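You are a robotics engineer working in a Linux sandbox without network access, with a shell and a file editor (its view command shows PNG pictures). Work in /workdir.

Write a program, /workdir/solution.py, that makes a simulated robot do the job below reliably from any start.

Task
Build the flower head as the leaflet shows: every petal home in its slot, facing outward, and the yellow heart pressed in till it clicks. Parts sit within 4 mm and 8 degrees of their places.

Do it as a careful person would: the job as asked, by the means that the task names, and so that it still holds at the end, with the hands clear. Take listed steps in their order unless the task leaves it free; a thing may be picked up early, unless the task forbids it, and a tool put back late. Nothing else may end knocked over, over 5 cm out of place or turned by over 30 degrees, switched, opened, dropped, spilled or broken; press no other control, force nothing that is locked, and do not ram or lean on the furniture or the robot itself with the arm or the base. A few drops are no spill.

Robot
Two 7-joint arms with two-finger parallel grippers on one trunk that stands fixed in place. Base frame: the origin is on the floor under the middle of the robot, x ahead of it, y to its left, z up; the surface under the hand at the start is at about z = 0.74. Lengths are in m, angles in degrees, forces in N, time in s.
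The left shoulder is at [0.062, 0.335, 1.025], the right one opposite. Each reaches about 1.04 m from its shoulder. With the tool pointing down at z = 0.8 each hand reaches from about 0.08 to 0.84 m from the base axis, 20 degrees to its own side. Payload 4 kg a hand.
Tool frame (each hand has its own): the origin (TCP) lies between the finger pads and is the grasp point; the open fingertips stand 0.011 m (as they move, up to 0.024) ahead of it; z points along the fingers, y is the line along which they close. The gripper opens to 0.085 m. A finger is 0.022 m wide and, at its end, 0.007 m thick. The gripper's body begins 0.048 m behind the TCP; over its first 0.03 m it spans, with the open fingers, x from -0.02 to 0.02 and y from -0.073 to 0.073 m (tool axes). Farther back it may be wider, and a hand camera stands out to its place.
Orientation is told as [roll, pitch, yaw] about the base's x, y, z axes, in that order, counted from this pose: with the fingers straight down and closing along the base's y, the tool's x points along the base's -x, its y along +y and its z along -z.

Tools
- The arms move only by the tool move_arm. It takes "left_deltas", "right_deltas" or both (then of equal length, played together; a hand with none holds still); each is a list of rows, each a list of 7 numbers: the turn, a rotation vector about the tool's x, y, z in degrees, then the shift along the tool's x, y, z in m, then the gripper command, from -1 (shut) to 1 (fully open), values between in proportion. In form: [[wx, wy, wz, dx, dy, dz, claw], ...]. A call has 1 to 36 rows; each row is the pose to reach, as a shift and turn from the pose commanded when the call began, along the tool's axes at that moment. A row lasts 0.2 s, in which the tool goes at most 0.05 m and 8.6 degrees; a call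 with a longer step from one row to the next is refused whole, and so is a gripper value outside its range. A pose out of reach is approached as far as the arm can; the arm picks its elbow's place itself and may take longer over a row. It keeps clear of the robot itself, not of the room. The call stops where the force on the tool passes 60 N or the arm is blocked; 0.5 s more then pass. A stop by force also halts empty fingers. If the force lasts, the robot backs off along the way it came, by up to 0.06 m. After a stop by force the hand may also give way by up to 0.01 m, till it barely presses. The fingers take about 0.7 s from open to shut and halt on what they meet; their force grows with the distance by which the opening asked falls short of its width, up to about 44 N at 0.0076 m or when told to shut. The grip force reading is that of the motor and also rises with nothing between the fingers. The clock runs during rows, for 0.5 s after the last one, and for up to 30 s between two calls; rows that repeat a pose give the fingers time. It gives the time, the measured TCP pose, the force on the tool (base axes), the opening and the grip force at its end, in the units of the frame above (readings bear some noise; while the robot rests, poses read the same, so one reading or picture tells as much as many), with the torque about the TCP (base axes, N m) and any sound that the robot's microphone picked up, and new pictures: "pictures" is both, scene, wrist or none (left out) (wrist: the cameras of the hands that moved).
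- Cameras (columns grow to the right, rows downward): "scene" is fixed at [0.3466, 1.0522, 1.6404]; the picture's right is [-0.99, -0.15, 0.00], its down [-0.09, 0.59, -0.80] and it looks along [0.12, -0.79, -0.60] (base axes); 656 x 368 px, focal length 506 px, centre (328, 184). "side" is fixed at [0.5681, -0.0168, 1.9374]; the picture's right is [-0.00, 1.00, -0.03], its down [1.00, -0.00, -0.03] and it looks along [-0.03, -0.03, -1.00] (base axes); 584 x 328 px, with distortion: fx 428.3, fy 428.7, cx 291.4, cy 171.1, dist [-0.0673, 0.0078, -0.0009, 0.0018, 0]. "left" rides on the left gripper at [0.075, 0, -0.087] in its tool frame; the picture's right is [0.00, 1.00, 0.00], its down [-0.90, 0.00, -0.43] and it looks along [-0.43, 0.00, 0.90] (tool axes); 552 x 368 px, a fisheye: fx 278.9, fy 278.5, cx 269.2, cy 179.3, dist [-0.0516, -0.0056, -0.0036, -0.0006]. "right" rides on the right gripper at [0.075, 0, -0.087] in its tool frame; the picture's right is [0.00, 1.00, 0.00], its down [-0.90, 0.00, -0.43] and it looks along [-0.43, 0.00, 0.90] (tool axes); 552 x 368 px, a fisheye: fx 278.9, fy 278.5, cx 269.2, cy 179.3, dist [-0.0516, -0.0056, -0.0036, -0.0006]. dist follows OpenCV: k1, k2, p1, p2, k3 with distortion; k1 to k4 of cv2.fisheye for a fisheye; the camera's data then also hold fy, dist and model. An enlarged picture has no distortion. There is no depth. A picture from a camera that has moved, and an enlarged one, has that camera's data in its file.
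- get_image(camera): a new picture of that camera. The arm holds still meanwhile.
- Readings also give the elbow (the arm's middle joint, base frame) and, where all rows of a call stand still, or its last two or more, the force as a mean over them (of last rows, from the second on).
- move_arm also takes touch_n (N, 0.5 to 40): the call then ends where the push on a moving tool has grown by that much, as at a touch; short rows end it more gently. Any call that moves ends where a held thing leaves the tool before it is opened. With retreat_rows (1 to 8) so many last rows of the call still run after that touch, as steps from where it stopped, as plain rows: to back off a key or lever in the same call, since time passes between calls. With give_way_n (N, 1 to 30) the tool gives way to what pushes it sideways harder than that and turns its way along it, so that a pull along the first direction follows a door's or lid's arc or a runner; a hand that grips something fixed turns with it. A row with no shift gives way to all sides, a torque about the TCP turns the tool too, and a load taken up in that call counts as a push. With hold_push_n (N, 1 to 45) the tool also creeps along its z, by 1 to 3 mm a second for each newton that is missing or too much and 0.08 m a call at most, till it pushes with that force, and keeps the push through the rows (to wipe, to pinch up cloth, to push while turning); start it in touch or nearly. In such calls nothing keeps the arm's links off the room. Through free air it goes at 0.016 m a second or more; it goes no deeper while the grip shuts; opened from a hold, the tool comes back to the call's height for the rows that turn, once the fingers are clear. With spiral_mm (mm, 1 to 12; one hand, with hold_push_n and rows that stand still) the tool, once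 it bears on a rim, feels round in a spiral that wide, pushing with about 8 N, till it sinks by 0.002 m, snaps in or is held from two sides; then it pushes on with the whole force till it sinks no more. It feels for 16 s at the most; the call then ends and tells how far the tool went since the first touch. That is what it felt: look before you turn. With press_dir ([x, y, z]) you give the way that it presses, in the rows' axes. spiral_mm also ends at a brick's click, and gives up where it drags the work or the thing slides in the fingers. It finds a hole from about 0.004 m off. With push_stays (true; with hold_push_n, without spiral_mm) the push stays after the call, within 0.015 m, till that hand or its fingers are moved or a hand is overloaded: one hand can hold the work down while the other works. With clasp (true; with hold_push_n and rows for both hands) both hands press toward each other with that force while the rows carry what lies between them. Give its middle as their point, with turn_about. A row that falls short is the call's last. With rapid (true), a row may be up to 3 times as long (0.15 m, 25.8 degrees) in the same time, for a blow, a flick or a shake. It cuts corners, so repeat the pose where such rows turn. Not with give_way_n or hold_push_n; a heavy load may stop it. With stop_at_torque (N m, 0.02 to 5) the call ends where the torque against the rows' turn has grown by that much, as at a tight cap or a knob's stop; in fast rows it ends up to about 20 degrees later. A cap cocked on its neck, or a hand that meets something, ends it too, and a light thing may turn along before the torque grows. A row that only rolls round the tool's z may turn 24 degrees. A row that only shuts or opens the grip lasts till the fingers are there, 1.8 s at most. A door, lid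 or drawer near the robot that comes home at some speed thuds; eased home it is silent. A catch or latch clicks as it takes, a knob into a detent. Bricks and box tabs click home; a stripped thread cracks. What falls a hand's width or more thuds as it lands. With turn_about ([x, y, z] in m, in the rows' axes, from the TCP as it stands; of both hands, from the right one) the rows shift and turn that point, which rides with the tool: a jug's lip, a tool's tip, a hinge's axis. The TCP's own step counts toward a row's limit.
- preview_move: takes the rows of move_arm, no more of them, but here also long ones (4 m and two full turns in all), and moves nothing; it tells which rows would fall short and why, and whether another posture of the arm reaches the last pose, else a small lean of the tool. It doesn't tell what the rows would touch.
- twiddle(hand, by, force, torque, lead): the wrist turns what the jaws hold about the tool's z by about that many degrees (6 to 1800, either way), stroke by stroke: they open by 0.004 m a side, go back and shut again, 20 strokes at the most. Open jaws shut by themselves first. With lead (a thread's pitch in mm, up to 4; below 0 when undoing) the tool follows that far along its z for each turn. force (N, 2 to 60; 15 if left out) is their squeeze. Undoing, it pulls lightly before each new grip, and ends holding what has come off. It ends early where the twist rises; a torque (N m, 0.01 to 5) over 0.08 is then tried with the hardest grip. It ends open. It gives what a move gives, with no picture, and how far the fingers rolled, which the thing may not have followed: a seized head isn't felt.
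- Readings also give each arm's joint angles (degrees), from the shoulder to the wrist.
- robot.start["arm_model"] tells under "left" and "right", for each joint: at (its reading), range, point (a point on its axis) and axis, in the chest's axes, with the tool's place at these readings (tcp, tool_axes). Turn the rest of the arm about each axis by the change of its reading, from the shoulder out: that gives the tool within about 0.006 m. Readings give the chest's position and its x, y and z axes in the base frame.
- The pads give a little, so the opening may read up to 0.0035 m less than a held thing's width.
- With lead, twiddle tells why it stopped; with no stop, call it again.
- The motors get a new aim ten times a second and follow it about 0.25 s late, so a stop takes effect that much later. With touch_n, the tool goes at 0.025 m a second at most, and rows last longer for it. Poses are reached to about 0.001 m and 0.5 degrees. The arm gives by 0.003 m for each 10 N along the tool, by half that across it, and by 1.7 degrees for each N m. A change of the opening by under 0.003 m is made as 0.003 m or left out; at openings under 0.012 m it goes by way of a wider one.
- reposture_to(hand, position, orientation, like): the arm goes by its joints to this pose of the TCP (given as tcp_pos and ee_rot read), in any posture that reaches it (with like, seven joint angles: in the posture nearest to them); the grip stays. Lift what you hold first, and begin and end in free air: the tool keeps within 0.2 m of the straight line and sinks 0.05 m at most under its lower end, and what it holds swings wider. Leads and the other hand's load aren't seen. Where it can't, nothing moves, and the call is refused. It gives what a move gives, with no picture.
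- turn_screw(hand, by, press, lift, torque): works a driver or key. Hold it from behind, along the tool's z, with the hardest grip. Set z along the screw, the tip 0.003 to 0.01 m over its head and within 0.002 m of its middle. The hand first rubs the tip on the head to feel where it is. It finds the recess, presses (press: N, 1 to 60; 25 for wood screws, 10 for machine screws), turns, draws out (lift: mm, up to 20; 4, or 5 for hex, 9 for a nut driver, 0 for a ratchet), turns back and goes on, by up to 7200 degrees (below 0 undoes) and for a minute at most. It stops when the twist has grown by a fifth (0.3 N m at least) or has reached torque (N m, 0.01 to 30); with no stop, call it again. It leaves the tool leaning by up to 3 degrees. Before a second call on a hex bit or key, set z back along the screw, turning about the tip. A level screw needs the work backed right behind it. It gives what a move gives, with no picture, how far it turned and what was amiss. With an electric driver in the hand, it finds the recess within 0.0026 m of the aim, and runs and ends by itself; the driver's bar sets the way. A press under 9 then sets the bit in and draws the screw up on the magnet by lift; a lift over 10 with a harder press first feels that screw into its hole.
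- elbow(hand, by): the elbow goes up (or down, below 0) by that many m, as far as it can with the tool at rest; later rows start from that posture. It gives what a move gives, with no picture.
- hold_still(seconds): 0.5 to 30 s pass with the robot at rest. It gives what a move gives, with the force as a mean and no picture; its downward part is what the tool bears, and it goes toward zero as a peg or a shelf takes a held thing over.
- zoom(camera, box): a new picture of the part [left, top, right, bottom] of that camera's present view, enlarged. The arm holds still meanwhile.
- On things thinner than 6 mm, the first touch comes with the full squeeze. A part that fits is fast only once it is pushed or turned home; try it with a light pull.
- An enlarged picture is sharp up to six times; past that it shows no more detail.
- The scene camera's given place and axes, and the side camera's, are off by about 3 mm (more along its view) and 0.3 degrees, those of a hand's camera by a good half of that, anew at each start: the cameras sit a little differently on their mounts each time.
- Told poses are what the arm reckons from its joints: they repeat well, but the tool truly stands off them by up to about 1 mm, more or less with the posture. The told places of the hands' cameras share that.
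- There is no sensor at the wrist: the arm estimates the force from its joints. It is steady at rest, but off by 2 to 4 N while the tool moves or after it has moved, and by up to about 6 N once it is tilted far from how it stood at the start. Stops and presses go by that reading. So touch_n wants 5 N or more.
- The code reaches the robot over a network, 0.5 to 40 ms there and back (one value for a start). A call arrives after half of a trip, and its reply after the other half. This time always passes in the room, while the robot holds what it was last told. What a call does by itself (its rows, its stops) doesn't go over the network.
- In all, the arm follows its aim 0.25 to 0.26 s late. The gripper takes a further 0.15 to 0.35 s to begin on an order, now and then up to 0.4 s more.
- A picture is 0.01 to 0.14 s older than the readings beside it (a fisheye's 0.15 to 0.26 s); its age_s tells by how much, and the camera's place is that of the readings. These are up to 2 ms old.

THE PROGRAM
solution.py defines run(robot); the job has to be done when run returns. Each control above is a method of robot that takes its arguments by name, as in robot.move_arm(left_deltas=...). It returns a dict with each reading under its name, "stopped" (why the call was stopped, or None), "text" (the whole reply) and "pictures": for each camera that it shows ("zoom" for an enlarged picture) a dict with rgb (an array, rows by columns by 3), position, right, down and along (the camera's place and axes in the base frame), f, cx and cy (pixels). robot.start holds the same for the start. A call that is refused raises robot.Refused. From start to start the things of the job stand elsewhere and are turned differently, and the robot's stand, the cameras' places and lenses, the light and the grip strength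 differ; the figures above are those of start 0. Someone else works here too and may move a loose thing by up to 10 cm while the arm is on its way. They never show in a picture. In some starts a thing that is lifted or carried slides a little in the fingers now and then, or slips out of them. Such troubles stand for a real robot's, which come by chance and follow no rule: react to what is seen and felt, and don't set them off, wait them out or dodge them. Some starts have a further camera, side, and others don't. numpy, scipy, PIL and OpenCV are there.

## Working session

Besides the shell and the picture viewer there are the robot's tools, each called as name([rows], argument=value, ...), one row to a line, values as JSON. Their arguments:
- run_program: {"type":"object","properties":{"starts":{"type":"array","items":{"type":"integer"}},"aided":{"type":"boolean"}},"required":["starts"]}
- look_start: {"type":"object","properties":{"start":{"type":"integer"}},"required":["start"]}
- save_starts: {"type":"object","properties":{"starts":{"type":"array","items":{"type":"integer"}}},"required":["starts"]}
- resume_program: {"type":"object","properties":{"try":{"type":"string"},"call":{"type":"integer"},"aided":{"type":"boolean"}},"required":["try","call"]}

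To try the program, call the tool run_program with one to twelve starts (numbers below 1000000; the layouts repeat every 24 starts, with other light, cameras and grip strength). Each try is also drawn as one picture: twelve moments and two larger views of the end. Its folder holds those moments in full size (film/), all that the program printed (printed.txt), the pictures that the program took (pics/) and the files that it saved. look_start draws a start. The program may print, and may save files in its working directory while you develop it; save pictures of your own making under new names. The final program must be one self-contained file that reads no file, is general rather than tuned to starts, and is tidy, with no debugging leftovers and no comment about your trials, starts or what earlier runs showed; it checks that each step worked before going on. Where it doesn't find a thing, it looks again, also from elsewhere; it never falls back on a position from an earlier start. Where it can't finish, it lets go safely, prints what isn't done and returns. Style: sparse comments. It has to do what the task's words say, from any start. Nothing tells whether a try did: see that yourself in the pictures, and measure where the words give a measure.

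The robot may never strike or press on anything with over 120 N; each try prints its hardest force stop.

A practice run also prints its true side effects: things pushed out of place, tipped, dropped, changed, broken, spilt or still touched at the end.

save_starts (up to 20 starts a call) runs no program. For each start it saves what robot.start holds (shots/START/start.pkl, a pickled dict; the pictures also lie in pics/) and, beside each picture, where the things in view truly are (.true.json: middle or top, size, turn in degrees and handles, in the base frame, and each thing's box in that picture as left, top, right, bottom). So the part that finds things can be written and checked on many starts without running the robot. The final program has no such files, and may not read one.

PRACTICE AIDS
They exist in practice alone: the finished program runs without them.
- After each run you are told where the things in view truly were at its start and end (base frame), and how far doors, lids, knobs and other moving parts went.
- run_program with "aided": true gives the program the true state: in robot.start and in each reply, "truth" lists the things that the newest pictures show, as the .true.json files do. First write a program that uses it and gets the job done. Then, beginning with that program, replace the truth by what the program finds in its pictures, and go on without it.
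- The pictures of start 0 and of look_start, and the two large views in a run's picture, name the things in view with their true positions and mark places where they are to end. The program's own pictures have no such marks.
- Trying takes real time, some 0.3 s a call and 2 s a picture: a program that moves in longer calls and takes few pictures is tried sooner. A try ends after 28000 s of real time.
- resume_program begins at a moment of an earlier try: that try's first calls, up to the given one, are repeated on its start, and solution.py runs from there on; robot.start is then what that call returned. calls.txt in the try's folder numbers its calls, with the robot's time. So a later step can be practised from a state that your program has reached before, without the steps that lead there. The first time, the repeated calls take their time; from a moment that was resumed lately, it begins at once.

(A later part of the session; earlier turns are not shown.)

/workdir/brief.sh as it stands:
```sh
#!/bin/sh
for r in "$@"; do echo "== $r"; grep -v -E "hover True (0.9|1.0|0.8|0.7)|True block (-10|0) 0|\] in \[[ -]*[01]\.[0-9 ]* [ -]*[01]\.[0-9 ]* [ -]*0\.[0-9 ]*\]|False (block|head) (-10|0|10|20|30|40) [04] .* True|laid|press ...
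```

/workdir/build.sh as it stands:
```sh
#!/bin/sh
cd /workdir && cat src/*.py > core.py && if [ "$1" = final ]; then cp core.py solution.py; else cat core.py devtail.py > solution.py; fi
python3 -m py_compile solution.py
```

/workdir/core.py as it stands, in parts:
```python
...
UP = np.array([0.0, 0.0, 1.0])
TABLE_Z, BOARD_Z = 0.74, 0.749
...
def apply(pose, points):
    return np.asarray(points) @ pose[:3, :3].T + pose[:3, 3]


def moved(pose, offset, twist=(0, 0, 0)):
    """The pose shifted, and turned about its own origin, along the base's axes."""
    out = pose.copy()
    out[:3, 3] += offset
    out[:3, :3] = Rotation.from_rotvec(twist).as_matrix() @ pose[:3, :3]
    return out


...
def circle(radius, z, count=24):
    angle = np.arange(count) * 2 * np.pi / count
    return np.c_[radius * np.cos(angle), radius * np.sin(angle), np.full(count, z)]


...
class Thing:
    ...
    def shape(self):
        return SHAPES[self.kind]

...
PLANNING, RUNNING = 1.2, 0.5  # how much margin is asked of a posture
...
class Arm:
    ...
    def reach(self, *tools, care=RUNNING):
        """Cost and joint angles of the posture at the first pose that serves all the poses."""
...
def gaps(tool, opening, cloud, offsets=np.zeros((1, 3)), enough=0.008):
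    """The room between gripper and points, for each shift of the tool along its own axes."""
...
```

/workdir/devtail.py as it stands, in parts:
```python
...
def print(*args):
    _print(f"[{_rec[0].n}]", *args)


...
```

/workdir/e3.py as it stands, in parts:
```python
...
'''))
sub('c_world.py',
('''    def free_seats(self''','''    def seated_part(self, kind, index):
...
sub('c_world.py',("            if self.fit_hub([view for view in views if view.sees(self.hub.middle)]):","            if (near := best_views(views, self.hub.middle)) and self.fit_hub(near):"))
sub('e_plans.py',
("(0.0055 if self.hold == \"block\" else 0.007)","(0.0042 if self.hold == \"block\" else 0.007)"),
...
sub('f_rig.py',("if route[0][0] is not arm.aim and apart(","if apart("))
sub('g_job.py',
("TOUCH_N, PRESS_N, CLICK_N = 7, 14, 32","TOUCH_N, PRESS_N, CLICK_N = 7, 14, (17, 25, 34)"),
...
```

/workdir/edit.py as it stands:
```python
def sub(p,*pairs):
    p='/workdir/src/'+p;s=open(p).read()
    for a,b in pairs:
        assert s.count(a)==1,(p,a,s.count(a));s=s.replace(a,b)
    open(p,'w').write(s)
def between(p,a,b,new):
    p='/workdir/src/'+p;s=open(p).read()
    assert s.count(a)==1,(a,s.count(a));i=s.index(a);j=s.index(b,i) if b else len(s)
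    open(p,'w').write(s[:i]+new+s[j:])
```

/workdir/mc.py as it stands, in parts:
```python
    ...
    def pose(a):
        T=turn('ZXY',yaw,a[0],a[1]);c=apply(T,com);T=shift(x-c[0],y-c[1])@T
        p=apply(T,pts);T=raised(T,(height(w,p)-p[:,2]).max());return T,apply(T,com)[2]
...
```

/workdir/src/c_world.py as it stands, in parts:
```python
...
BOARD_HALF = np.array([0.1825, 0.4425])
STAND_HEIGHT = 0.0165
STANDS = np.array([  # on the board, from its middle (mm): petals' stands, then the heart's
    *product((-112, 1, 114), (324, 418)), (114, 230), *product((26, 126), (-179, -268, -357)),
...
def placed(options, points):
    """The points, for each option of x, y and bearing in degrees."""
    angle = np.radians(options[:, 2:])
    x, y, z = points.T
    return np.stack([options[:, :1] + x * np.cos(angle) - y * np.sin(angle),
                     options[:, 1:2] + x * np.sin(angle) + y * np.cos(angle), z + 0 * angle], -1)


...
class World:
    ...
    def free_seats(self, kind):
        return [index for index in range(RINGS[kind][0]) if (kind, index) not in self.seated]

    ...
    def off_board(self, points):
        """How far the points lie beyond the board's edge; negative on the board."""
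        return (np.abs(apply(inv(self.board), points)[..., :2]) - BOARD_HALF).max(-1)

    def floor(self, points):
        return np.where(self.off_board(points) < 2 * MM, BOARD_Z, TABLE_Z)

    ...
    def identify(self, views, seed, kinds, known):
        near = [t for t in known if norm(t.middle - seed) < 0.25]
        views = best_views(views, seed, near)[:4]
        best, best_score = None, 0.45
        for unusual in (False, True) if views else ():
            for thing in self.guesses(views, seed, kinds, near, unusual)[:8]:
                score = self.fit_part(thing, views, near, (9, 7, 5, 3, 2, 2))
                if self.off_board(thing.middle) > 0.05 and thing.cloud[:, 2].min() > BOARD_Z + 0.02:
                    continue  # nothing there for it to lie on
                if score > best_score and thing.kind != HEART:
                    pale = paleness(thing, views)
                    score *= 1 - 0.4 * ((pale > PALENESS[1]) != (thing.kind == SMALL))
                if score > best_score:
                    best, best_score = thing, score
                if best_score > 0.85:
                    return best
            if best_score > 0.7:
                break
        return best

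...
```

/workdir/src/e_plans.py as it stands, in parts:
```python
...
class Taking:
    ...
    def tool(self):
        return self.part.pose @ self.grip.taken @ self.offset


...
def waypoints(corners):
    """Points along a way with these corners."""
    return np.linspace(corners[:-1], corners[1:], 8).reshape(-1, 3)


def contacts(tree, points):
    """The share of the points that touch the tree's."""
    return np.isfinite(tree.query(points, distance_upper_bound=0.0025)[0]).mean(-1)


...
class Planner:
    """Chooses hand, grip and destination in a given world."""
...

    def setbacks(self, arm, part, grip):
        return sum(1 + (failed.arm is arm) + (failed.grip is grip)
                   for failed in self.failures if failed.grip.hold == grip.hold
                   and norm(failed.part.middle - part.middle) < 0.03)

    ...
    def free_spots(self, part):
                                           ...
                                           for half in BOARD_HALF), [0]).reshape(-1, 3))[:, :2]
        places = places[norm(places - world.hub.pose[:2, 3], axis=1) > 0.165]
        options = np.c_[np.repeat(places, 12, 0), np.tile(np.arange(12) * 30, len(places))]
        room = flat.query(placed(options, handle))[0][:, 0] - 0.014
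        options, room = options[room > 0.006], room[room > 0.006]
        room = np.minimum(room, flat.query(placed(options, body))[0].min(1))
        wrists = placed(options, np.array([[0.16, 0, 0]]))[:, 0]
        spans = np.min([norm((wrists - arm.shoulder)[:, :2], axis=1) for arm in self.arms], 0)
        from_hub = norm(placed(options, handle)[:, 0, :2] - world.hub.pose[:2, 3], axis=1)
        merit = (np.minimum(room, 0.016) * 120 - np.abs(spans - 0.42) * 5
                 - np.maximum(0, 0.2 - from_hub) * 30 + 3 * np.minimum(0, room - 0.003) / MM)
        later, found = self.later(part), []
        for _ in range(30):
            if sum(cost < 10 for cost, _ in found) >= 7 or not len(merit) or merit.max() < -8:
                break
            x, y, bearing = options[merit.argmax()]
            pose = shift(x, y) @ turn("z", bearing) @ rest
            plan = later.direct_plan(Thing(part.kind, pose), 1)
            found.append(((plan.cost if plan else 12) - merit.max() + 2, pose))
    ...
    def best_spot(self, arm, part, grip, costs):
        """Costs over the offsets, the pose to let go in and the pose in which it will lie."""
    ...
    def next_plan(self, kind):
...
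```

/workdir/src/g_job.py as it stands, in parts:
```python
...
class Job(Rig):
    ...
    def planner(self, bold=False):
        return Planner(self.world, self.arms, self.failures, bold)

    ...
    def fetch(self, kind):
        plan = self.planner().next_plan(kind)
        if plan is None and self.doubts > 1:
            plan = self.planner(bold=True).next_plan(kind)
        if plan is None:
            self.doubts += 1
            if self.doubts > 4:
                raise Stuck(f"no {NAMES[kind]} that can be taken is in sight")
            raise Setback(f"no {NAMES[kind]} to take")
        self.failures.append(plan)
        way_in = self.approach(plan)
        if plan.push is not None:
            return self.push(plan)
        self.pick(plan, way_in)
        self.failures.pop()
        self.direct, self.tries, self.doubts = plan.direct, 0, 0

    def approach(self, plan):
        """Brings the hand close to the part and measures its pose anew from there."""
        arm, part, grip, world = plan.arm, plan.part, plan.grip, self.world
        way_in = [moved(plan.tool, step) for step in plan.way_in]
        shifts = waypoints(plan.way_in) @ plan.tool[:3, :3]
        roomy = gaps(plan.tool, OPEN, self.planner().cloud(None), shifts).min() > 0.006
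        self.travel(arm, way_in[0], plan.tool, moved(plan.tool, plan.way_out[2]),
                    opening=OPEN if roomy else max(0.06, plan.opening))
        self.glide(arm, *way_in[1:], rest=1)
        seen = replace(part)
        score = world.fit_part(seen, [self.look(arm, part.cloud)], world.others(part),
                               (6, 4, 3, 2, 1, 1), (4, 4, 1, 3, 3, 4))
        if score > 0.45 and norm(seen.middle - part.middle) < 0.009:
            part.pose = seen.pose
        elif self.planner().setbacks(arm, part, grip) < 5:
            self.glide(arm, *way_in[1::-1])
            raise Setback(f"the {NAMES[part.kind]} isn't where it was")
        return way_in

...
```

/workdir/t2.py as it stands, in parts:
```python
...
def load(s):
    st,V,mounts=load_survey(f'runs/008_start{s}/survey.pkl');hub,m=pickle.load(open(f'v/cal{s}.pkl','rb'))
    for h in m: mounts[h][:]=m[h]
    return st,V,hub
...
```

```bash
cd /workdir && cp -r src v/src_034 && python3 - <<'E'
from edit import *
sub('c_world.py',('''    def floor(self, points):
''','''    def brink(self, points):
        """How far the points lie in the strip along the board's front, where the table ends."""
        return np.maximum(0, BRINK - BOARD_HALF[0] - apply(inv(self.board), points)[..., 0])

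    def floor(self, points):
'''),('STAND_HEIGHT = 0.0165\n','STAND_HEIGHT, BRINK = 0.0165, 0.14\n'))
sub('e_plans.py',('''    def setbacks(self, arm, part, grip):
''','''    def way_inland(self, taking):
        """The way out, bent so that the part isn't lifted high over the table's edge."""
        tool, (free, corner, top) = taking.tool, taking.way_out
        held = replace(taking.part, pose=tool @ inv(taking.grip.settled @ taking.offset))
        cloud, ways = self.cloud(taking.part), []
        for rise, length in product((0.02, 0.035, 0.055, 0.08), (0.05, 0.09, 0.13)):
            for step in circle(length, 0, 12):
                gain = self.world.brink(held.middle + top) - self.world.brink(held.middle + corner + step)
                low = corner + UP * min(rise, top[2] - corner[2])
                ways.append((gain - 0.3 * rise - 0.2 * length, [low, low + step, top + step]))
        tree = cKDTree(cloud)
        for merit, way in sorted(ways, key=lambda entry: -entry[0]):
            steps = waypoints(way)
            if (merit > 0.01 and tree.query(held.cloud[::2] + steps[:, None])[0].min() > 0.009
                    and gaps(tool, taking.grip.width, cloud, steps @ tool[:3, :3]).min() > 0.007
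                    and taking.arm.reach(moved(tool, taking.way_in[0]), tool,
                                         *(moved(tool, step) for step in way),
                                         care=PLANNING)[0] < np.inf):
                return [free, corner, *way]
        return taking.way_out

    def setbacks(self, arm, part, grip):
'''),
('''        from_hub = norm(placed(options, handle)[:, 0, :2] - world.hub.pose[:2, 3], axis=1)
        merit = (np.minimum(room, 0.016) * 120 - np.abs(spans - 0.42) * 5
''','''        handles = placed(options, handle)[:, 0]
        from_hub = norm(handles[:, :2] - world.hub.pose[:2, 3], axis=1)
        merit = (np.minimum(room, 0.016) * 120 - np.abs(spans - 0.42) * 5 - 10 * world.brink(handles)
'''))
sub('g_job.py',('''        self.failures.append(plan)
''','''        self.failures.append(plan)
        plan.way_out = self.planner().way_inland(plan)
'''),('moved(plan.tool, plan.way_out[2])','moved(plan.tool, plan.way_out[-1])'))
E
cat > t40.py <<'E'
"""inland ways for logged states"""
from dev import *
for run in sys.argv[1:]:
    f=open(f'runs/{run}/states.pkl','rb');S=[]
    while True:
        try:S.append(pickle.load(f))
        except Exception:break
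    print(run)
    for (n,s),(m,t) in zip(S,S[1:]):
        s=pickle.loads(s);t=pickle.loads(t)
        for a in t['arms']:
            if a.held is not None and not any(b.held for b in s['arms']):
                p=apply(inv(t['world'].board),apply(a.tool@inv(a.grip.settled),a.held.shape.middle))
                if p[0]<-0.08:
                    w=s['world'];due=next(k for k in range(4) if w.free_seats(k))
                    P=Planner(w,s['arms'],s['failures']);plan=P.next_plan(due)
                    t0=time.process_time();way=P.way_inland(plan);dt=time.process_time()-t0
                    spot=''
                    if not plan.direct and plan.push is None:
                        spot=(apply(inv(w.board),P.best_spot(plan.arm,plan.part,plan.grip,plan.costs)[2][:3,3])[:2]*1000).round()
                    print(n,plan.part.kind,(apply(inv(w.board),plan.part.middle)[:2]*1000).round(),round(plan.cost,1),(way[3]*1000).round() if len(way)>3 else None,round(dt,2),spot)
E
(python3 t40.py 034_start48 034_start51 034_start53 034_start54 > v/o1.txt 2>&1 & python3 t40.py 034_start55 034_start57 034_start58 034_start59 > v/o2.txt 2>&1; wait); cat v/o1.txt v/o2.txt
```

```text
034_start48
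122 0 [-112.  280.] 2.5 [90.  0. 42.] 0.09 
146 0 [-112.  374.] 1.9 [90.  0. 42.] 0.09 
446 2 [-167.   -1.] 2.8 [  18. -127.   62.] 0.45 
528 2 [-181. -315.] 6.5 [130.   0.  43.] 0.07 [-52. 306.]
590 2 [-103. -207.] 12.0 [90.  0. 28.] 0.04 [-52. 306.]
660 3 [-137. -141.] 1.9 [113. -65.  28.] 0.23 
034_start51
143 0 [-171.  459.] 3.2 [130.   0.  28.] 0.04 
167 0 [-112.  278.] 1.7 [90.  0. 42.] 0.08 
561 2 [-133. -219.] 2.2 [90.  0. 88.] 0.45 
587 2 [-138. -397.] 2.0 [90.  0. 28.] 0.04 
640 2 [-188. -147.] 5.9 [50.  0. 28.] 0.53 
699 2 [-138. -397.] 2.9 [90.  0. 28.] 0.04 
741 3 [-100.  368.] 1.8 [50.  0. 28.] 0.09 
034_start53
68 3 [-165.  156.] 2.7 [130.   0.  28.] 0.05 [-32. 183.]
127 0 [-112.  279.] 2.6 [90.  0. 42.] 0.09 
151 0 [-112.  373.] 2.2 [90.  0. 42.] 0.09 
447 2 [ -80. -502.] 2.5 [50.  0. 28.] 0.03 
498 2 [-165.  -94.] 4.8 [113. -65.  88.] 0.33 
529 2 [-117. -219.] 7.1 [  65. -113.   28.] 0.43 [ 68. 412.]
557 2 [-123. -396.] 2.9 [90.  0. 28.] 0.04 
615 2 [-122. -402.] 3.2 [90.  0. 28.] 0.03 
651 3 [ -92. -159.] 1.9 [50.  0. 28.] 0.07 
034_start54
63 3 [-166.  191.] 2.0 [130.   0.  28.] 0.09 [-48. 183.]
120 0 [-111.  280.] 2.8 [90.  0. 42.] 0.09 
146 0 [-111.  374.] 2.2 [90.  0. 42.] 0.08 
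449 1 [-123.  262.] 3.1 [78. 45. 28.] 0.09 
484 2 [-190. -110.] 2.8 [  65. -113.   88.] 0.77 
515 2 [-183. -439.] 2.9 [130.   0.  28.] 0.03 
565 2 [-136. -257.] 1.5 [90.  0. 42.] 0.11 
594 2 [-107. -291.] 15.8 [78. 45. 28.] 0.08 [ 53. 188.]
629 2 [-122.  261.] 2.9 [78. 45. 28.] 0.08 
034_start55
93 0 [-145.  396.] 3.2 [113. -65.  63.] 0.46 
119 0 [-111.  280.] 1.9 [90.  0. 42.] 0.08 
473 2 [-122.  -96.] 2.0 [ 78. -45.  88.] 0.58 
501 2 [-219. -419.] 5.5 [130.   0.  28.] 0.03 [ -33. -153.]
562 2 [-175. -200.] 7.0 [130.   0.  43.] 0.07 [102. 372.]
594 2 [-122. -112.] 3.6 [ 78. -45.  88.] 0.6 
623 2 [-119. -279.] 15.3 [78. 45. 28.] 0.1 [ 23. 218.]
693 3 [-125.   70.] 3.0 [ 79. 145.  94.] 0.09 
034_start57
92 2 [-113.  -51.] 4.0 [ 78. -45.  28.] 0.09 [ 132. -102.]
120 2 [-189.   86.] 4.9 [113.  65.  88.] 0.16 [ 83. 278.]
176 0 [-112.  279.] 3.4 [90.  0. 42.] 0.09 
200 0 [-112.  373.] 2.0 [90.  0. 42.] 0.09 
503 2 [-143. -478.] 2.8 [130.   0.  28.] 0.04 
593 2 [-208. -149.] 5.0 [130.   0.  88.] 0.36 
623 2 [ -88. -108.] 6.1 [ 43. -25.  28.] 0.17 
663 3 [-123. -172.] 1.7 [90.  0. 28.] 0.06 
034_start58
61 2 [-105. -195.] 7.1 [50.  0. 28.] 0.11 [-107. -346.]
121 0 [-112.  279.] 2.6 [90.  0. 42.] 0.09 
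147 0 [-112.  373.] 1.9 [90.  0. 42.] 0.08 
486 2 [-126. -122.] 2.3 [  65. -113.   28.] 0.59 
513 2 [-107. -397.] 2.7 [90.  0. 28.] 0.04 
567 2 [-238. -393.] 9.4 [130.   0.  43.] 0.04 [-52. 306.]
619 2 [-204. -306.] 16.2 [130.   0.  43.] 0.07 [ 42. 288.]
649 2 [-138. -179.] 3.4 [113. -65.  28.] 0.12 
034_start59
94 2 [-133.  -53.] 4.4 [90.  0. 28.] 0.03 [103.  14.]
122 0 [-108.  452.] 2.5 [90.  0. 43.] 0.13 
148 0 [-112.  279.] 1.8 [90.  0. 42.] 0.09 
471 2 [ -89. -434.] 2.4 [50.  0. 28.] 0.03 
522 2 [-123. -173.] 2.9 [90.  0. 28.] 0.04 
549 2 [-144. -422.] 5.6 [113.  65.  28.] 0.06 
604 2 [-122. -173.] 3.1 [90.  0. 28.] 0.03 
```

```bash
cd /workdir && python3 - <<'E'
from edit import *
sub('e_plans.py',('''        handles = placed(options, handle)[:, 0]
        from_hub = norm(handles[:, :2] - world.hub.pose[:2, 3], axis=1)
        merit = (np.minimum(room, 0.016) * 120 - np.abs(spans - 0.42) * 5 - 10 * world.brink(handles)
''','''        from_hub = norm(placed(options, handle)[:, 0, :2] - world.hub.pose[:2, 3], axis=1)
        merit = (np.minimum(room, 0.016) * 120 - np.abs(spans - 0.42) * 5
'''))
between('e_plans.py','    def way_inland(self','    def setbacks(self','''    def way_inland(self, taking):
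        """The way out, bent so that the part isn't lifted high over the table's edge."""
        tool, (free, corner, top) = taking.tool, taking.way_out
        held = replace(taking.part, pose=tool @ inv(taking.grip.settled @ taking.offset))
        middle, cloud, ways = held.middle + corner, self.cloud(taking.part), []
        for rise, length in product((0.02, 0.035, 0.055, 0.08), (0.05, 0.09, 0.13)):
            low = corner + UP * min(rise, top[2] - corner[2])
            for step in circle(length, 0, 12):
                gain = self.world.brink(middle) - self.world.brink(middle + step)
                ways.append((gain - 0.3 * rise - 0.2 * length, [low, low + step, top + step]))
        tree = cKDTree(cloud)
        for merit, way in sorted(ways, key=lambda entry: -entry[0]):
            steps = waypoints(way)
            if (merit > 0.01
                    and not contacts(tree, held.cloud[::2] + steps[:, None], 0.012).any()
                    and gaps(tool, taking.grip.width, cloud, steps @ tool[:3, :3]).min() > 0.007
                    and taking.arm.reach(moved(tool, taking.way_in[0]), tool,
                                         *(moved(tool, step) for step in way),
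                                         care=PLANNING)[0] < np.inf):
                return [free, corner, *way]
        return taking.way_out

''')
sub('e_plans.py',('''def contacts(tree, points):
    """The share of the points that touch the tree's."""
    return np.isfinite(tree.query(points, distance_upper_bound=0.0025)[0]).mean(-1)
''','''def contacts(tree, points, reach=0.0025):
    """The share of the points that touch the tree's."""
    return np.isfinite(tree.query(points, distance_upper_bound=reach)[0]).mean(-1)
'''))
E
awk 'length>100' src/*.py
(python3 t40.py 034_start48 034_start51 034_start53 034_start54 > v/o1.txt 2>&1 & python3 t40.py 034_start55 034_start57 034_start58 034_start59 > v/o2.txt 2>&1; wait); cat v/o1.txt v/o2.txt; ./brief.sh 034_start57 034_start51 034_start54 034_start58 | head -120
```

```text
034_start48
122 0 [-112.  280.] 2.5 [90.  0. 57.] 0.04 
146 0 [-112.  374.] 1.9 [90.  0. 42.] 0.02 
446 2 [-167.   -1.] 2.8 [  18. -127.   62.] 0.13 
528 2 [-181. -315.] 5.1 [130.   0.  43.] 0.02 [-63. 226.]
590 2 [-103. -207.] 11.8 [90.  0. 28.] 0.02 [-52. 306.]
660 3 [-137. -141.] 1.9 [113. -65.  43.] 0.07 
034_start51
143 0 [-171.  459.] 3.2 [130.   0.  28.] 0.02 
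167 0 [-112.  278.] 1.7 [90.  0. 42.] 0.02 
561 2 [-133. -219.] 2.2 [90.  0. 88.] 0.09 
587 2 [-138. -397.] 2.0 [90.  0. 28.] 0.02 
640 2 [-188. -147.] 5.9 [50.  0. 28.] 0.15 
699 2 [-138. -397.] 2.9 [90.  0. 28.] 0.02 
741 3 [-100.  368.] 1.8 [50.  0. 28.] 0.02 
034_start53
68 3 [-165.  156.] 2.5 [130.   0.  28.] 0.02 [-110. -128.]
127 0 [-112.  279.] 2.6 [90.  0. 57.] 0.04 
151 0 [-112.  373.] 2.2 [90.  0. 42.] 0.02 
447 2 [ -80. -502.] 2.5 [50.  0. 28.] 0.02 
498 2 [-165.  -94.] 4.8 [113. -65.  88.] 0.07 
529 2 [-117. -219.] 4.6 [  65. -113.   28.] 0.08 [-148. -412.]
557 2 [-123. -396.] 2.9 [90.  0. 28.] 0.02 
615 2 [-122. -402.] 3.2 [90.  0. 28.] 0.02 
651 3 [ -92. -159.] 1.9 [50.  0. 28.] 0.02 
034_start54
63 3 [-166.  191.] 2.0 [130.   0.  28.] 0.02 [-48. 183.]
120 0 [-111.  280.] 2.8 [90.  0. 57.] 0.04 
146 0 [-111.  374.] 2.2 [90.  0. 42.] 0.02 
449 1 [-123.  262.] 3.1 [78. 45. 28.] 0.03 
484 2 [-190. -110.] 2.8 [  65. -113.   88.] 0.16 
515 2 [-183. -439.] 2.9 [130.   0.  28.] 0.02 
565 2 [-136. -257.] 1.5 [90.  0. 42.] 0.02 
594 2 [-107. -291.] 15.7 [78. 45. 28.] 0.03 [-148.  219.]
629 2 [-122.  261.] 2.9 [78. 45. 28.] 0.03 
034_start55
93 0 [-145.  396.] 3.2 [90.  0. 63.] 0.09 
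119 0 [-111.  280.] 1.9 [90.  0. 42.] 0.02 
473 2 [-122.  -96.] 2.0 [ 78. -45.  88.] 0.11 
501 2 [-219. -419.] 4.4 [130.   0.  43.] 0.02 [-63. 226.]
562 2 [-175. -200.] 5.8 [130.   0.  63.] 0.03 [ -97. -157.]
594 2 [-122. -112.] 3.6 [ 78. -45.  88.] 0.11 
623 2 [-119. -279.] 14.4 [78. 45. 28.] 0.03 [-63. 226.]
693 3 [-125.   70.] 3.0 [ 79. 145.  94.] 0.04 
034_start57
92 2 [-113.  -51.] 4.0 [ 78. -45.  43.] 0.04 [ 132. -102.]
120 2 [-189.   86.] 4.9 [113.  65.  88.] 0.05 [ 83. 278.]
176 0 [-112.  279.] 3.4 [90.  0. 57.] 0.04 
200 0 [-112.  373.] 2.0 [90.  0. 42.] 0.02 
503 2 [-143. -478.] 2.8 [130.   0.  28.] 0.02 
593 2 [-208. -149.] 5.0 [130.   0.  88.] 0.05 
623 2 [ -88. -108.] 6.1 [ 43. -25.  28.] 0.03 
663 3 [-123. -172.] 1.7 [90.  0. 28.] 0.02 
034_start58
61 2 [-105. -195.] 6.4 [50.  0. 28.] 0.04 [-107. -346.]
121 0 [-112.  279.] 2.6 [90.  0. 57.] 0.04 
147 0 [-112.  373.] 1.9 [90.  0. 42.] 0.02 
486 2 [-126. -122.] 2.3 [  65. -113.   43.] 0.14 
513 2 [-107. -397.] 2.7 [90.  0. 28.] 0.02 
567 2 [-238. -393.] 4.3 [130.   0.  63.] 0.02 [-112. -157.]
619 2 [-204. -306.] 14.9 [130.   0.  43.] 0.02 [-137. -121.]
649 2 [-138. -179.] 3.4 [113. -65.  28.] 0.03 
034_start59
94 2 [-133.  -53.] 3.6 [90.  0. 28.] 0.02 [-148. -128.]
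122 0 [-108.  452.] 2.5 [90.  0. 43.] 0.03 
148 0 [-112.  279.] 1.8 [90.  0. 42.] 0.02 
471 2 [ -89. -434.] 2.4 [50.  0. 28.] 0.02 
522 2 [-123. -173.] 2.9 [90.  0. 28.] 0.02 
549 2 [-144. -422.] 5.6 [113.  65.  28.] 0.02 
604 2 [-122. -173.] 3.1 [90.  0. 28.] 0.02 
== 034_start57
[64] unexplained [] missing []
[64] found {0: 7, 1: 6, 3: 1, 2: 5} [(3, [383.0, 228.0, 765.0], [29.0, 0.0, 79.0]), (1, [650.0, -328.0, 751.0], [80.0, 6.0, 47.0]), (0, [750.0, 420.0, 755.0], [-60.0, -1.0, 32.0]), (2, [422.
[64] PICK left heart False head 60 15 24 [ 6.  0. -3.] 7.7 False
[593] PICK right small petal False block 10 8 59 [7.5 0.  3. ] 5.0 True
[623] PICK left small petal False block 20 8 43 [6. 0. 0.] 6.1 True
[686] NOT IN [ 0.1  0.  11.2]
[713] The flower head is built.
cpu 91 calls 716 refused 1
== 034_start51
[61] unexplained [] missing []
[61] found {0: 7, 1: 6, 2: 5, 3: 1} [(3, [615.0, 125.0, 765.0], [11.0, 0.0, 81.0]), (0, [805.0, 398.0, 754.0], [-151.0, 9.0, 18.0]), (0, [540.0, 403.0, 754.0], [172.0, 1.0, 32.0]), (2, [478.
[241] PICK left large petal True block 10 4 9 [ 3.  0. -3.] 4.0 True
[267] PICK left large petal True block 40 4 38 [-7.5  0.   0. ] 4.1 True
[385] PICK right medium petal True block -10 8 14 [9. 0. 0.] 3.5 True
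[411] PICK right medium petal True block 0 8 8 [7.5 0.  0. ] 3.7 True
[437] PICK right medium petal True block 0 8 8 [7.5 0.  0. ] 4.4 True
[449] Setback: a part slipped out of the fingers.
[491] unexplained [] missing []
[491] found {2: 5, 3: 1, 1: 1} [(3, [577.0, 349.0, 764.0], [-122.0, 0.0, 80.0]), (2, [505.0, -157.0, 758.0], [-132.0, -0.0, 67.0]), (2, [478.0, -275.0, 755.0], [10.0, 1.0, 41.0]), (2, [695.0
[491] PICK right medium petal False block 105 28 48 [6.  0.  1.5] 24.0 False
[522] PICK right medium petal False block 0 8 47 [7.5 0.  0. ] 5.5 True
[640] PICK left small petal False block 20 8 48 [6. 0. 0.] 5.9 True
[782] The flower head is built.
cpu 146 calls 784 refused 6
== 034_start54
[63] unexplained [] missing []
[63] found {0: 7, 1: 6, 2: 5, 3: 1} [(3, [363.0, 264.0, 763.0], [125.0, 0.0, 80.0]), (0, [749.0, 376.0, 752.0], [-4.0, -0.0, 34.0]), (1, [760.0, -220.0, 749.0], [-98.0, -1.0, 47.0]), (2, [45
[594] PICK left small petal False block 15 28 45 [-6.   0.  -1.5] 15.7 False
[664]    home? True (2, 2) 3 0.93 [-0.9 -0.1  1.8 -0.2 -0.4  0.5]
[698]    home? True (3, 0) 3 0.57 [ 0.3  0.   2.  -0.1  0.2 -4.2]
[698] The flower head is built.
cpu 85 calls 702 refused 2
== 034_start58
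[61] unexplained [] missing []
[61] found {0: 7, 1: 6, 3: 1, 2: 5} [(3, [426.0, 184.0, 764.0], [8.0, 0.0, 79.0]), (2, [543.0, -110.0, 757.0], [-138.0, 21.0, 61.0]), (2, [411.0, -221.0, 744.0], [85.0, -0.0, -91.0]), (2, [4
[221] PICK left large petal True block 10 0 8 [ 0.  0. -3.] 3.5 True
[274] PICK left large petal True block 20 0 18 [-3.   0.  -1.5] 3.1 True
[393] PICK right medium petal True block 10 4 9 [ 6.   0.  -1.5] 6.3 True
[421] in [ 0.5 -0.1 -1. ]
[425] PICK right medium petal True block 10 0 8 [ 6.   0.  -1.5] 5.6 True
[451] PICK right medium petal True block 10 0 8 [ 6.   0.  -1.5] 5.6 True
[466] hover True 0.19 108.0 [-1.  -0.  -2.1  0.5  3.2  0.5]
[578] Setback: a part slipped out of the fingers.
[619] unexplained [] missing [2]
[619] found {3: 1, 2: 1} [(3, [427.0, 184.0, 764.0], [7.0, 0.0, 78.0]), (2, [416.0, -210.0, 744.0], [77.0, -1.0, -91.0])]
[619] PICK right small petal False blade 0 0 49 [0. 0. 3.] 14.9 False
[679] Setback: no small petal to take.
[722] unexplained [] missing [2]
[722] found {3: 1} [(3, [426.0, 184.0, 764.0], [8.0, -0.0, 79.0])]
[722] Setback: no small petal to take.
[763] unexplained [] missing [2]
[763] found {3: 1} [(3, [427.0, 183.0, 764.0], [9.0, 0.0, 78.0])]
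[763] Setback: no small petal to take.
[805] unexplained [] missing [2]
[805] found {3: 1} [(3, [427.0, 183.0, 764.0], [9.0, 0.0, 78.0])]
[805] Setback: no small petal to take.
[845] unexplained [] missing []
[845] found {3: 1, 2: 1} [(3, [426.0, 184.0, 764.0], [8.0, 0.0, 79.0]), (2, [915.0, -513.0, 810.0], [-146.0, -42.0, 154.0])]
[845] Not finished: no small petal that can be taken is in sight. Seats still empty: {'large petal': 0, 'medium petal': 0, 'small petal': 1, 'heart': 1}.
cpu 335 calls 847 refused 7
```

```bash
cd /workdir && python3 - <<'E'
from edit import *
sub('c_world.py',('''                if self.off_board(thing.middle) > 0.05 and thing.cloud[:, 2].min() > BOARD_Z + 0.02:
''','''                if self.off_board(thing.middle) > 0.06 and thing.cloud[:, 2].min() > BOARD_Z + 0.004:
'''))
E
awk 'length>100' src/*.py; df -h /workdir | tail -1; du -sh runs
```

```text
                if self.off_board(thing.middle) > 0.06 and thing.cloud[:, 2].min() > BOARD_Z + 0.004:
/dev/vda        252G  7.1G   75G   9% /
5.5G	runs
```

```bash
cd /workdir && python3 - <<'E'
from edit import *
sub('c_world.py',('''                if self.off_board(thing.middle) > 0.06 and thing.cloud[:, 2].min() > BOARD_Z + 0.004:
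''','''                lift = thing.cloud[:, 2].min() - TABLE_Z
                if self.off_board(thing.middle) > 0.06 and lift > 0.015:
'''))
E
awk 'length>100' src/*.py; ./build.sh
```

```text
(no output)
```

run_program(starts=[58,72,73,74,75,76,77,78,79,80,81,83])

```text
start 58: the program ran to its end; ended at 1739 s after 817 calls; force stops 0; side effects: none; picture: runs/035_start58/film.png
truly, at the start (base frame, m): flower hub middle [0.63, 0.05, 0.792], turned -90.0 degrees; large flower petal middle [0.497, 0.431, 0.774], turned -90.0 degrees; large flower petal middle [0.61, 0.431, 0.774], turned -90.0 degrees; large flower petal middle [0.723, 0.431, 0.774], turned -90.0 degrees; large flower petal middle [0.497, 0.337, 0.774], turned -90.0 degrees; large flower petal middle [0.61, 0.337, 0.774], turned -90.0 degrees; large flower petal middle [0.723, 0.337, 0.774], turned -90.0 degrees; large flower petal middle [0.723, 0.243, 0.774], turned -90.0 degrees; medium flower petal middle [0.635, -0.16, 0.783], turned -90.0 degrees; medium flower petal middle [0.635, -0.249, 0.783], turned -90.0 degrees; medium flower petal middle [0.635, -0.338, 0.783], turned -90.0 degrees; medium flower petal middle [0.735, -0.16, 0.783], turned -90.0 degrees; medium flower petal middle [0.735, -0.249, 0.783], turned -90.0 degrees; medium flower petal middle [0.735, -0.338, 0.783], turned -90.0 degrees; small flower petal middle [0.631, 0.206, 0.751], turned 45.0 degrees; small flower petal middle [0.409, -0.248, 0.764], turned -99.0 degrees
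truly, at the end (base frame, m): flower hub middle [0.629, 0.049, 0.792], turned -90.0 degrees; large flower petal middle [0.568, 0.125, 0.833], turned 128.0 degrees; large flower petal middle [0.568, -0.027, 0.833], turned -129.0 degrees; large flower petal middle [0.65, -0.046, 0.833], turned -77.0 degrees; large flower petal middle [0.532, 0.049, 0.833], turned 180.0 degrees; large flower petal middle [0.651, 0.143, 0.833], turned 77.0 degrees; large flower petal middle [0.716, 0.09, 0.833], turned 26.0 degrees; large flower petal middle [0.716, 0.006, 0.833], turned -26.0 degrees; medium flower petal middle [0.629, -0.025, 0.849], turned -90.0 degrees; medium flower petal middle [0.565, 0.012, 0.849], turned -150.0 degrees; medium flower petal middle [0.565, 0.086, 0.849], turned 150.0 degrees; medium flower petal middle [0.629, 0.122, 0.849], turned 90.0 degrees; medium flower petal middle [0.692, 0.012, 0.849], turned -30.0 degrees; medium flower petal middle [0.692, 0.085, 0.849], turned 30.0 degrees; small flower petal middle [0.666, 0.076, 0.861], turned 36.0 degrees; small flower petal middle [0.614, 0.093, 0.861], turned 108.0 degrees
r True 0.9 72.0 [-0.2  0.   0.2 -0.3  2.3  0.1]
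[341] in [ 0.3 -0.1 -0.1]
[345] PICK right medium petal True block -10 0 12 [7.5 0.  1.5] 2.1 True
[360] hover True 0.92 137.0 [ 0.5  0.  -0.8 -0.4  3.3  1. ]
[365] in [-0.   0.6  0.6]
[369] PICK right medium petal True block -10 0 13 [7.5 0.  1.5] 2.1 True
[386] hover True 0.91 128.0 [-0.5  0.1 -0.1  0.1  0.5  0.2]
[391] in [-0.   0.4 -0.5]
[395] PICK right medium petal True block 10 4 9 [ 6.   0.  -1.5] 6.3 True
[418] hover True 0.9 134.0 [-0.6 -0.2 -1.1 -1.9 -0.3  0.2]
[423] in [ 0.6 -0.1 -1.1]
[427] PICK right medium petal True block 10 0 8 [ 6.   0.  -1.5] 5.6 True
[444] hover True 0.9 80.0 [-0.3 -0.3  0.5 -0.8  0.4 -0.7]
[449] in [0.3 0.2 0.3]
[453] PICK right medium petal True block 10 0 8 [ 6.   0.  -1.5] 5.6 True
[468] hover True 0.19 108.0 [-0.8 -0.  -2.8  0.5  3.1  0.6]
[473] in [ 0.6 -0.4 -0.2]
[488] PICK right small petal False block 0 0 62 [7.5 0.  3. ] 2.3 True
[506] hover True 0.92 113.0 [ 0.4 -0.   1.1 -0.4  0.5  0.2]
[511] in [0.4 0.9 0.4]
[515] PICK right small petal False block 10 0 52 [6.  0.  1.5] 2.7 True
[531] hover True 0.97 59.0 [ 6.1 -0.  -3.1  0.1 -0.4 -0. ]
[536] in [0.2 0.5 0.1]
[540] PICK left small petal False block 0 0 62 [7.5 0.  3. ] 2.8 True
[560] hover True 0.97 33.0 [ 0.1 -0.6  0.9  0.   0.   0. ]
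[565] in [ 0.3 -0.5 -0.1]
[569] PICK right small petal False block 90 0 6 [0.  0.  1.5] 4.3 False
[600] laid
[600] PICK right small petal False block 0 4 62 [7.5 0.  3. ] 4.0 True
[618] hover True 0.74 66.0 [ 1.4 -0.   0.3  0.1 -1.   0.2]
[623] in [-0.2 -0.2 -0.2]
[627] PICK right small petal False blade 0 0 49 [0. 0. 3.] 14.9 False
[659] laid
[659] PICK right small petal False block 10 0 52 [7.5 0.  3. ] 3.7 True
[676] hover True 0.96 134.0 [ 1.9  0.  -7.7 -0.1  2.2  0.6]
[681] in [ 0.3 -0.1 -0.9]
[696] PICK left heart False head 75 0 3 [ 0.  0. -3.] 2.0 False
[706] Setback: the left hand didn't arrive: stopped in row 12 (left hand): the held thing left the tool; the commanded pose is now the measured one.
[707] Setback: a part slipped out of the fingers.
[748] unexplained [] missing []
[748] found {3: 1} [(3, [448.0, 157.0, 764.0], [-73.0, 0.0, 79.0])]
[748] PICK left heart False head 90 0 11 [ 0.  0. -3.] 2.0 False
[776] laid
[776] PICK left heart False head 20 0 61 [ 0.   0.  -1.5] 1.8 True
[794] hover True 0.99 160.0 [ 1.  -0.2  0.5 -0.2 -0.5 -4.2]
[799] press 17 False
[800] press 25 True
[800] in [ 0.4  0.2 -0.6]
[815] The flower head is built.
cpu 176 calls 817 refused 8

start 72: the program did not end by itself; ended at 140 s after 62 calls; force stops 0; side effects: none; picture: runs/035_start72/film.png
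truly, at the start (base frame, m): flower hub middle [0.575, -0.05, 0.792], turned -90.0 degrees; large flower petal middle [0.441, 0.33, 0.774], turned -90.0 degrees; large flower petal middle [0.554, 0.33, 0.774], turned -90.0 degrees; large flower petal middle [0.723, 0.351, 0.749], turned -87.0 degrees; large flower petal middle [0.441, 0.236, 0.774], turned -90.0 degrees; large flower petal middle [0.554, 0.236, 0.774], turned -90.0 degrees; large flower petal middle [0.667, 0.236, 0.774], turned -90.0 degrees; large flower petal middle [0.668, 0.142, 0.774], turned -90.0 degrees; medium flower petal middle [0.58, -0.261, 0.783], turned -90.0 degrees; medium flower petal middle [0.58, -0.35, 0.783], turned -90.0 degrees; medium flower petal middle [0.58, -0.439, 0.783], turned -90.0 degrees; medium flower petal middle [0.68, -0.261, 0.783], turned -90.0 degrees; medium flower petal middle [0.68, -0.35, 0.783], turned -90.0 degrees; medium flower petal middle [0.68, -0.439, 0.783], turned -90.0 degrees; small flower petal middle [0.404, -0.045, 0.749], turned -163.0 degrees; small flower petal middle [0.493, -0.343, 0.79], turned -90.0 degrees
truly, at the end (base frame, m): flower hub middle [0.575, -0.05, 0.792], turned -90.0 degrees; large flower petal middle [0.441, 0.33, 0.774], turned -90.0 degrees; large flower petal middle [0.554, 0.33, 0.774], turned -90.0 degrees; large flower petal middle [0.723, 0.351, 0.749], turned -87.0 degrees; large flower petal middle [0.441, 0.236, 0.774], turned -90.0 degrees; large flower petal middle [0.554, 0.236, 0.774], turned -90.0 degrees; large flower petal middle [0.667, 0.236, 0.774], turned -90.0 degrees; large flower petal middle [0.668, 0.142, 0.774], turned -90.0 degrees; medium flower petal middle [0.58, -0.261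, 0.783], turned -90.0 degrees; medium flower petal middle [0.58, -0.35, 0.783], turned -90.0 degrees; medium flower petal middle [0.58, -0.439, 0.783], turned -90.0 degrees; medium flower petal middle [0.68, -0.261, 0.783], turned -90.0 degrees; medium flower petal middle [0.68, -0.35, 0.783], turned -90.0 degrees; medium flower petal middle [0.68, -0.439, 0.783], turned -90.0 degrees; small flower petal middle [0.404, -0.045, 0.749], turned -163.0 degrees; small flower petal middle [0.493, -0.343, 0.79], turned -90.0 degrees

start 73: the program ran to its end; ended at 1789 s after 765 calls; force stops 0; side effects: none; picture: runs/035_start73/film.png
truly, at the start (base frame, m): flower hub middle [0.468, 0.085, 0.792], turned -167.0 degrees; large flower petal middle [0.338, 0.51, 0.745], turned 5.0 degrees; large flower petal middle [0.46, 0.431, 0.774], turned -90.0 degrees; large flower petal middle [0.573, 0.431, 0.774], turned -90.0 degrees; large flower petal middle [0.347, 0.337, 0.774], turned -90.0 degrees; large flower petal middle [0.46, 0.337, 0.774], turned -90.0 degrees; large flower petal middle [0.573, 0.337, 0.774], turned -90.0 degrees; large flower petal middle [0.573, 0.243, 0.774], turned -90.0 degrees; medium flower petal middle [0.485, -0.16, 0.783], turned -90.0 degrees; medium flower petal middle [0.485, -0.249, 0.783], turned -90.0 degrees; medium flower petal middle [0.485, -0.338, 0.783], turned -90.0 degrees; medium flower petal middle [0.585, -0.16, 0.783], turned -90.0 degrees; medium flower petal middle [0.788, -0.277, 0.742], turned -32.0 degrees; medium flower petal middle [0.585, -0.338, 0.783], turned -90.0 degrees; small flower petal middle [0.275, -0.394, 0.747], turned -101.0 degrees; small flower petal middle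 [0.267, -0.122, 0.747], turned -119.0 degrees
truly, at the end (base frame, m): flower hub middle [0.468, 0.085, 0.792], turned -166.0 degrees; large flower petal middle [0.444, 0.179, 0.833], turned 104.0 degrees; large flower petal middle [0.379, 0.125, 0.833], turned 156.0 degrees; large flower petal middle [0.448, -0.01, 0.833], turned -102.0 degrees; large flower petal middle [0.565, 0.087, 0.833], turned 1.0 degrees; large flower petal middle [0.527, 0.162, 0.833], turned 53.0 degrees; large flower petal middle [0.381, 0.041, 0.833], turned -153.0 degrees; large flower petal middle [0.53, 0.011, 0.833], turned -50.0 degrees; medium flower petal middle [0.519, 0.033, 0.849], turned -46.0 degrees; medium flower petal middle [0.448, 0.015, 0.849], turned -106.0 degrees; medium flower petal middle [0.396, 0.067, 0.849], turned -166.0 degrees; medium flower petal middle [0.417, 0.138, 0.849], turned 134.0 degrees; medium flower petal middle [0.488, 0.156, 0.849], turned 74.0 degrees; medium flower petal middle [0.539, 0.103, 0.849], turned 14.0 degrees; small flower petal middle [0.503, 0.056, 0.861], turned -40.0 degrees; small flower petal middle [0.507, 0.11, 0.861], turned 32.0 degrees
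e block 0 0 2 [ 7.5  0.  -1.5] 2.2 True
[291] hover True 0.97 87.0 [-0.6  0.   2.4  0.1  0.5  0.1]
[296] in [ 0.1 -0.3  0.2]
[300] PICK left large petal True block 0 0 3 [ 7.5  0.  -1.5] 2.2 True
[317] hover True 0.99 80.0 [-0.9 -0.1  2.2 -0.6  0.2  0.1]
[322] in [ 0.7 -0.5  0.3]
[335] PICK right medium petal True block -10 0 12 [7.5 0.  1.5] 2.1 True
[354] hover True 0.45 67.0 [-0.2 -0.2 -0.   1.  -0.3  0.1]
[359] in [ 0.2 -0.3 -0.3]
[363] PICK right medium petal True block -10 0 12 [7.5 0.  1.5] 2.1 True
[378] hover True 1.0 47.0 [-2.  -0.   1.2  0.1  0.5  0.3]
[383] in [0.3 1.4 0.1]
[387] PICK right medium petal True block -10 0 12 [7.5 0.  1.5] 2.1 True
[404] hover True 0.9 68.0 [ 0.3  0.   1.1 -0.4  1.6 -0.3]
[409] in [0.  0.2 0.7]
[413] PICK right medium petal True block -10 0 12 [7.5 0.  1.5] 2.1 True
[430] hover True 0.93 108.0 [ 0.7 -0.   0.3  0.1  0.  -0.5]
[435] in [ 0. -0. -1.]
[439] PICK right medium petal True block 0 0 2 [7.5 0.  0. ] 2.4 True
[454] hover True 0.97 115.0 [-1.  -0.   1.4 -0.3  0.3  0.2]
[459] in [ 0.1  0.  -0.2]
[463] PICK right medium petal False block 45 8 8 [-7.5  0.   7.5] 6.7 False
[496] laid
[496] PICK left medium petal False block 0 0 47 [7.5 0.  0. ] 3.2 True
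[516] hover True 0.96 70.0 [-1.6 -0.2  1.2  0.1 -0.   0.1]
[521] in [ 0.3 -1.4  0.3]
[534] PICK right small petal False block 20 0 42 [6. 0. 0.] 3.6 True
[553] hover True 0.91 129.0 [ 1.9 -0.   0.1 -0.5 -0.4 -0.4]
[558] in [ 0.5  0.2 -0.4]
[562] PICK right small petal False block 10 0 57 [6.  0.  1.5] 2.7 True
[579] hover True 0.93 61.0 [ 1.4  0.   0.4  0.5 -0.1 -0. ]
[584] in [ 0.2  0.  -0.3]
[588] PICK left small petal False block 10 0 52 [7.5 0.  3. ] 3.3 True
[608] hover True 0.92 115.0 [ 0.6 -0.  -0.3  0.5 -0.2  1. ]
[613] in [-0.1  0.7  0. ]
[617] PICK right small petal False block 10 0 52 [7.5 0.  3. ] 3.7 True
[636] hover True 0.78 73.0 [0.6 0.  1.2 0.4 0.5 0.1]
[641] in [ 0.3 -0.3 -0.1]
[645] PICK left small petal False block 75 0 8 [0.  0.  1.5] 3.8 False
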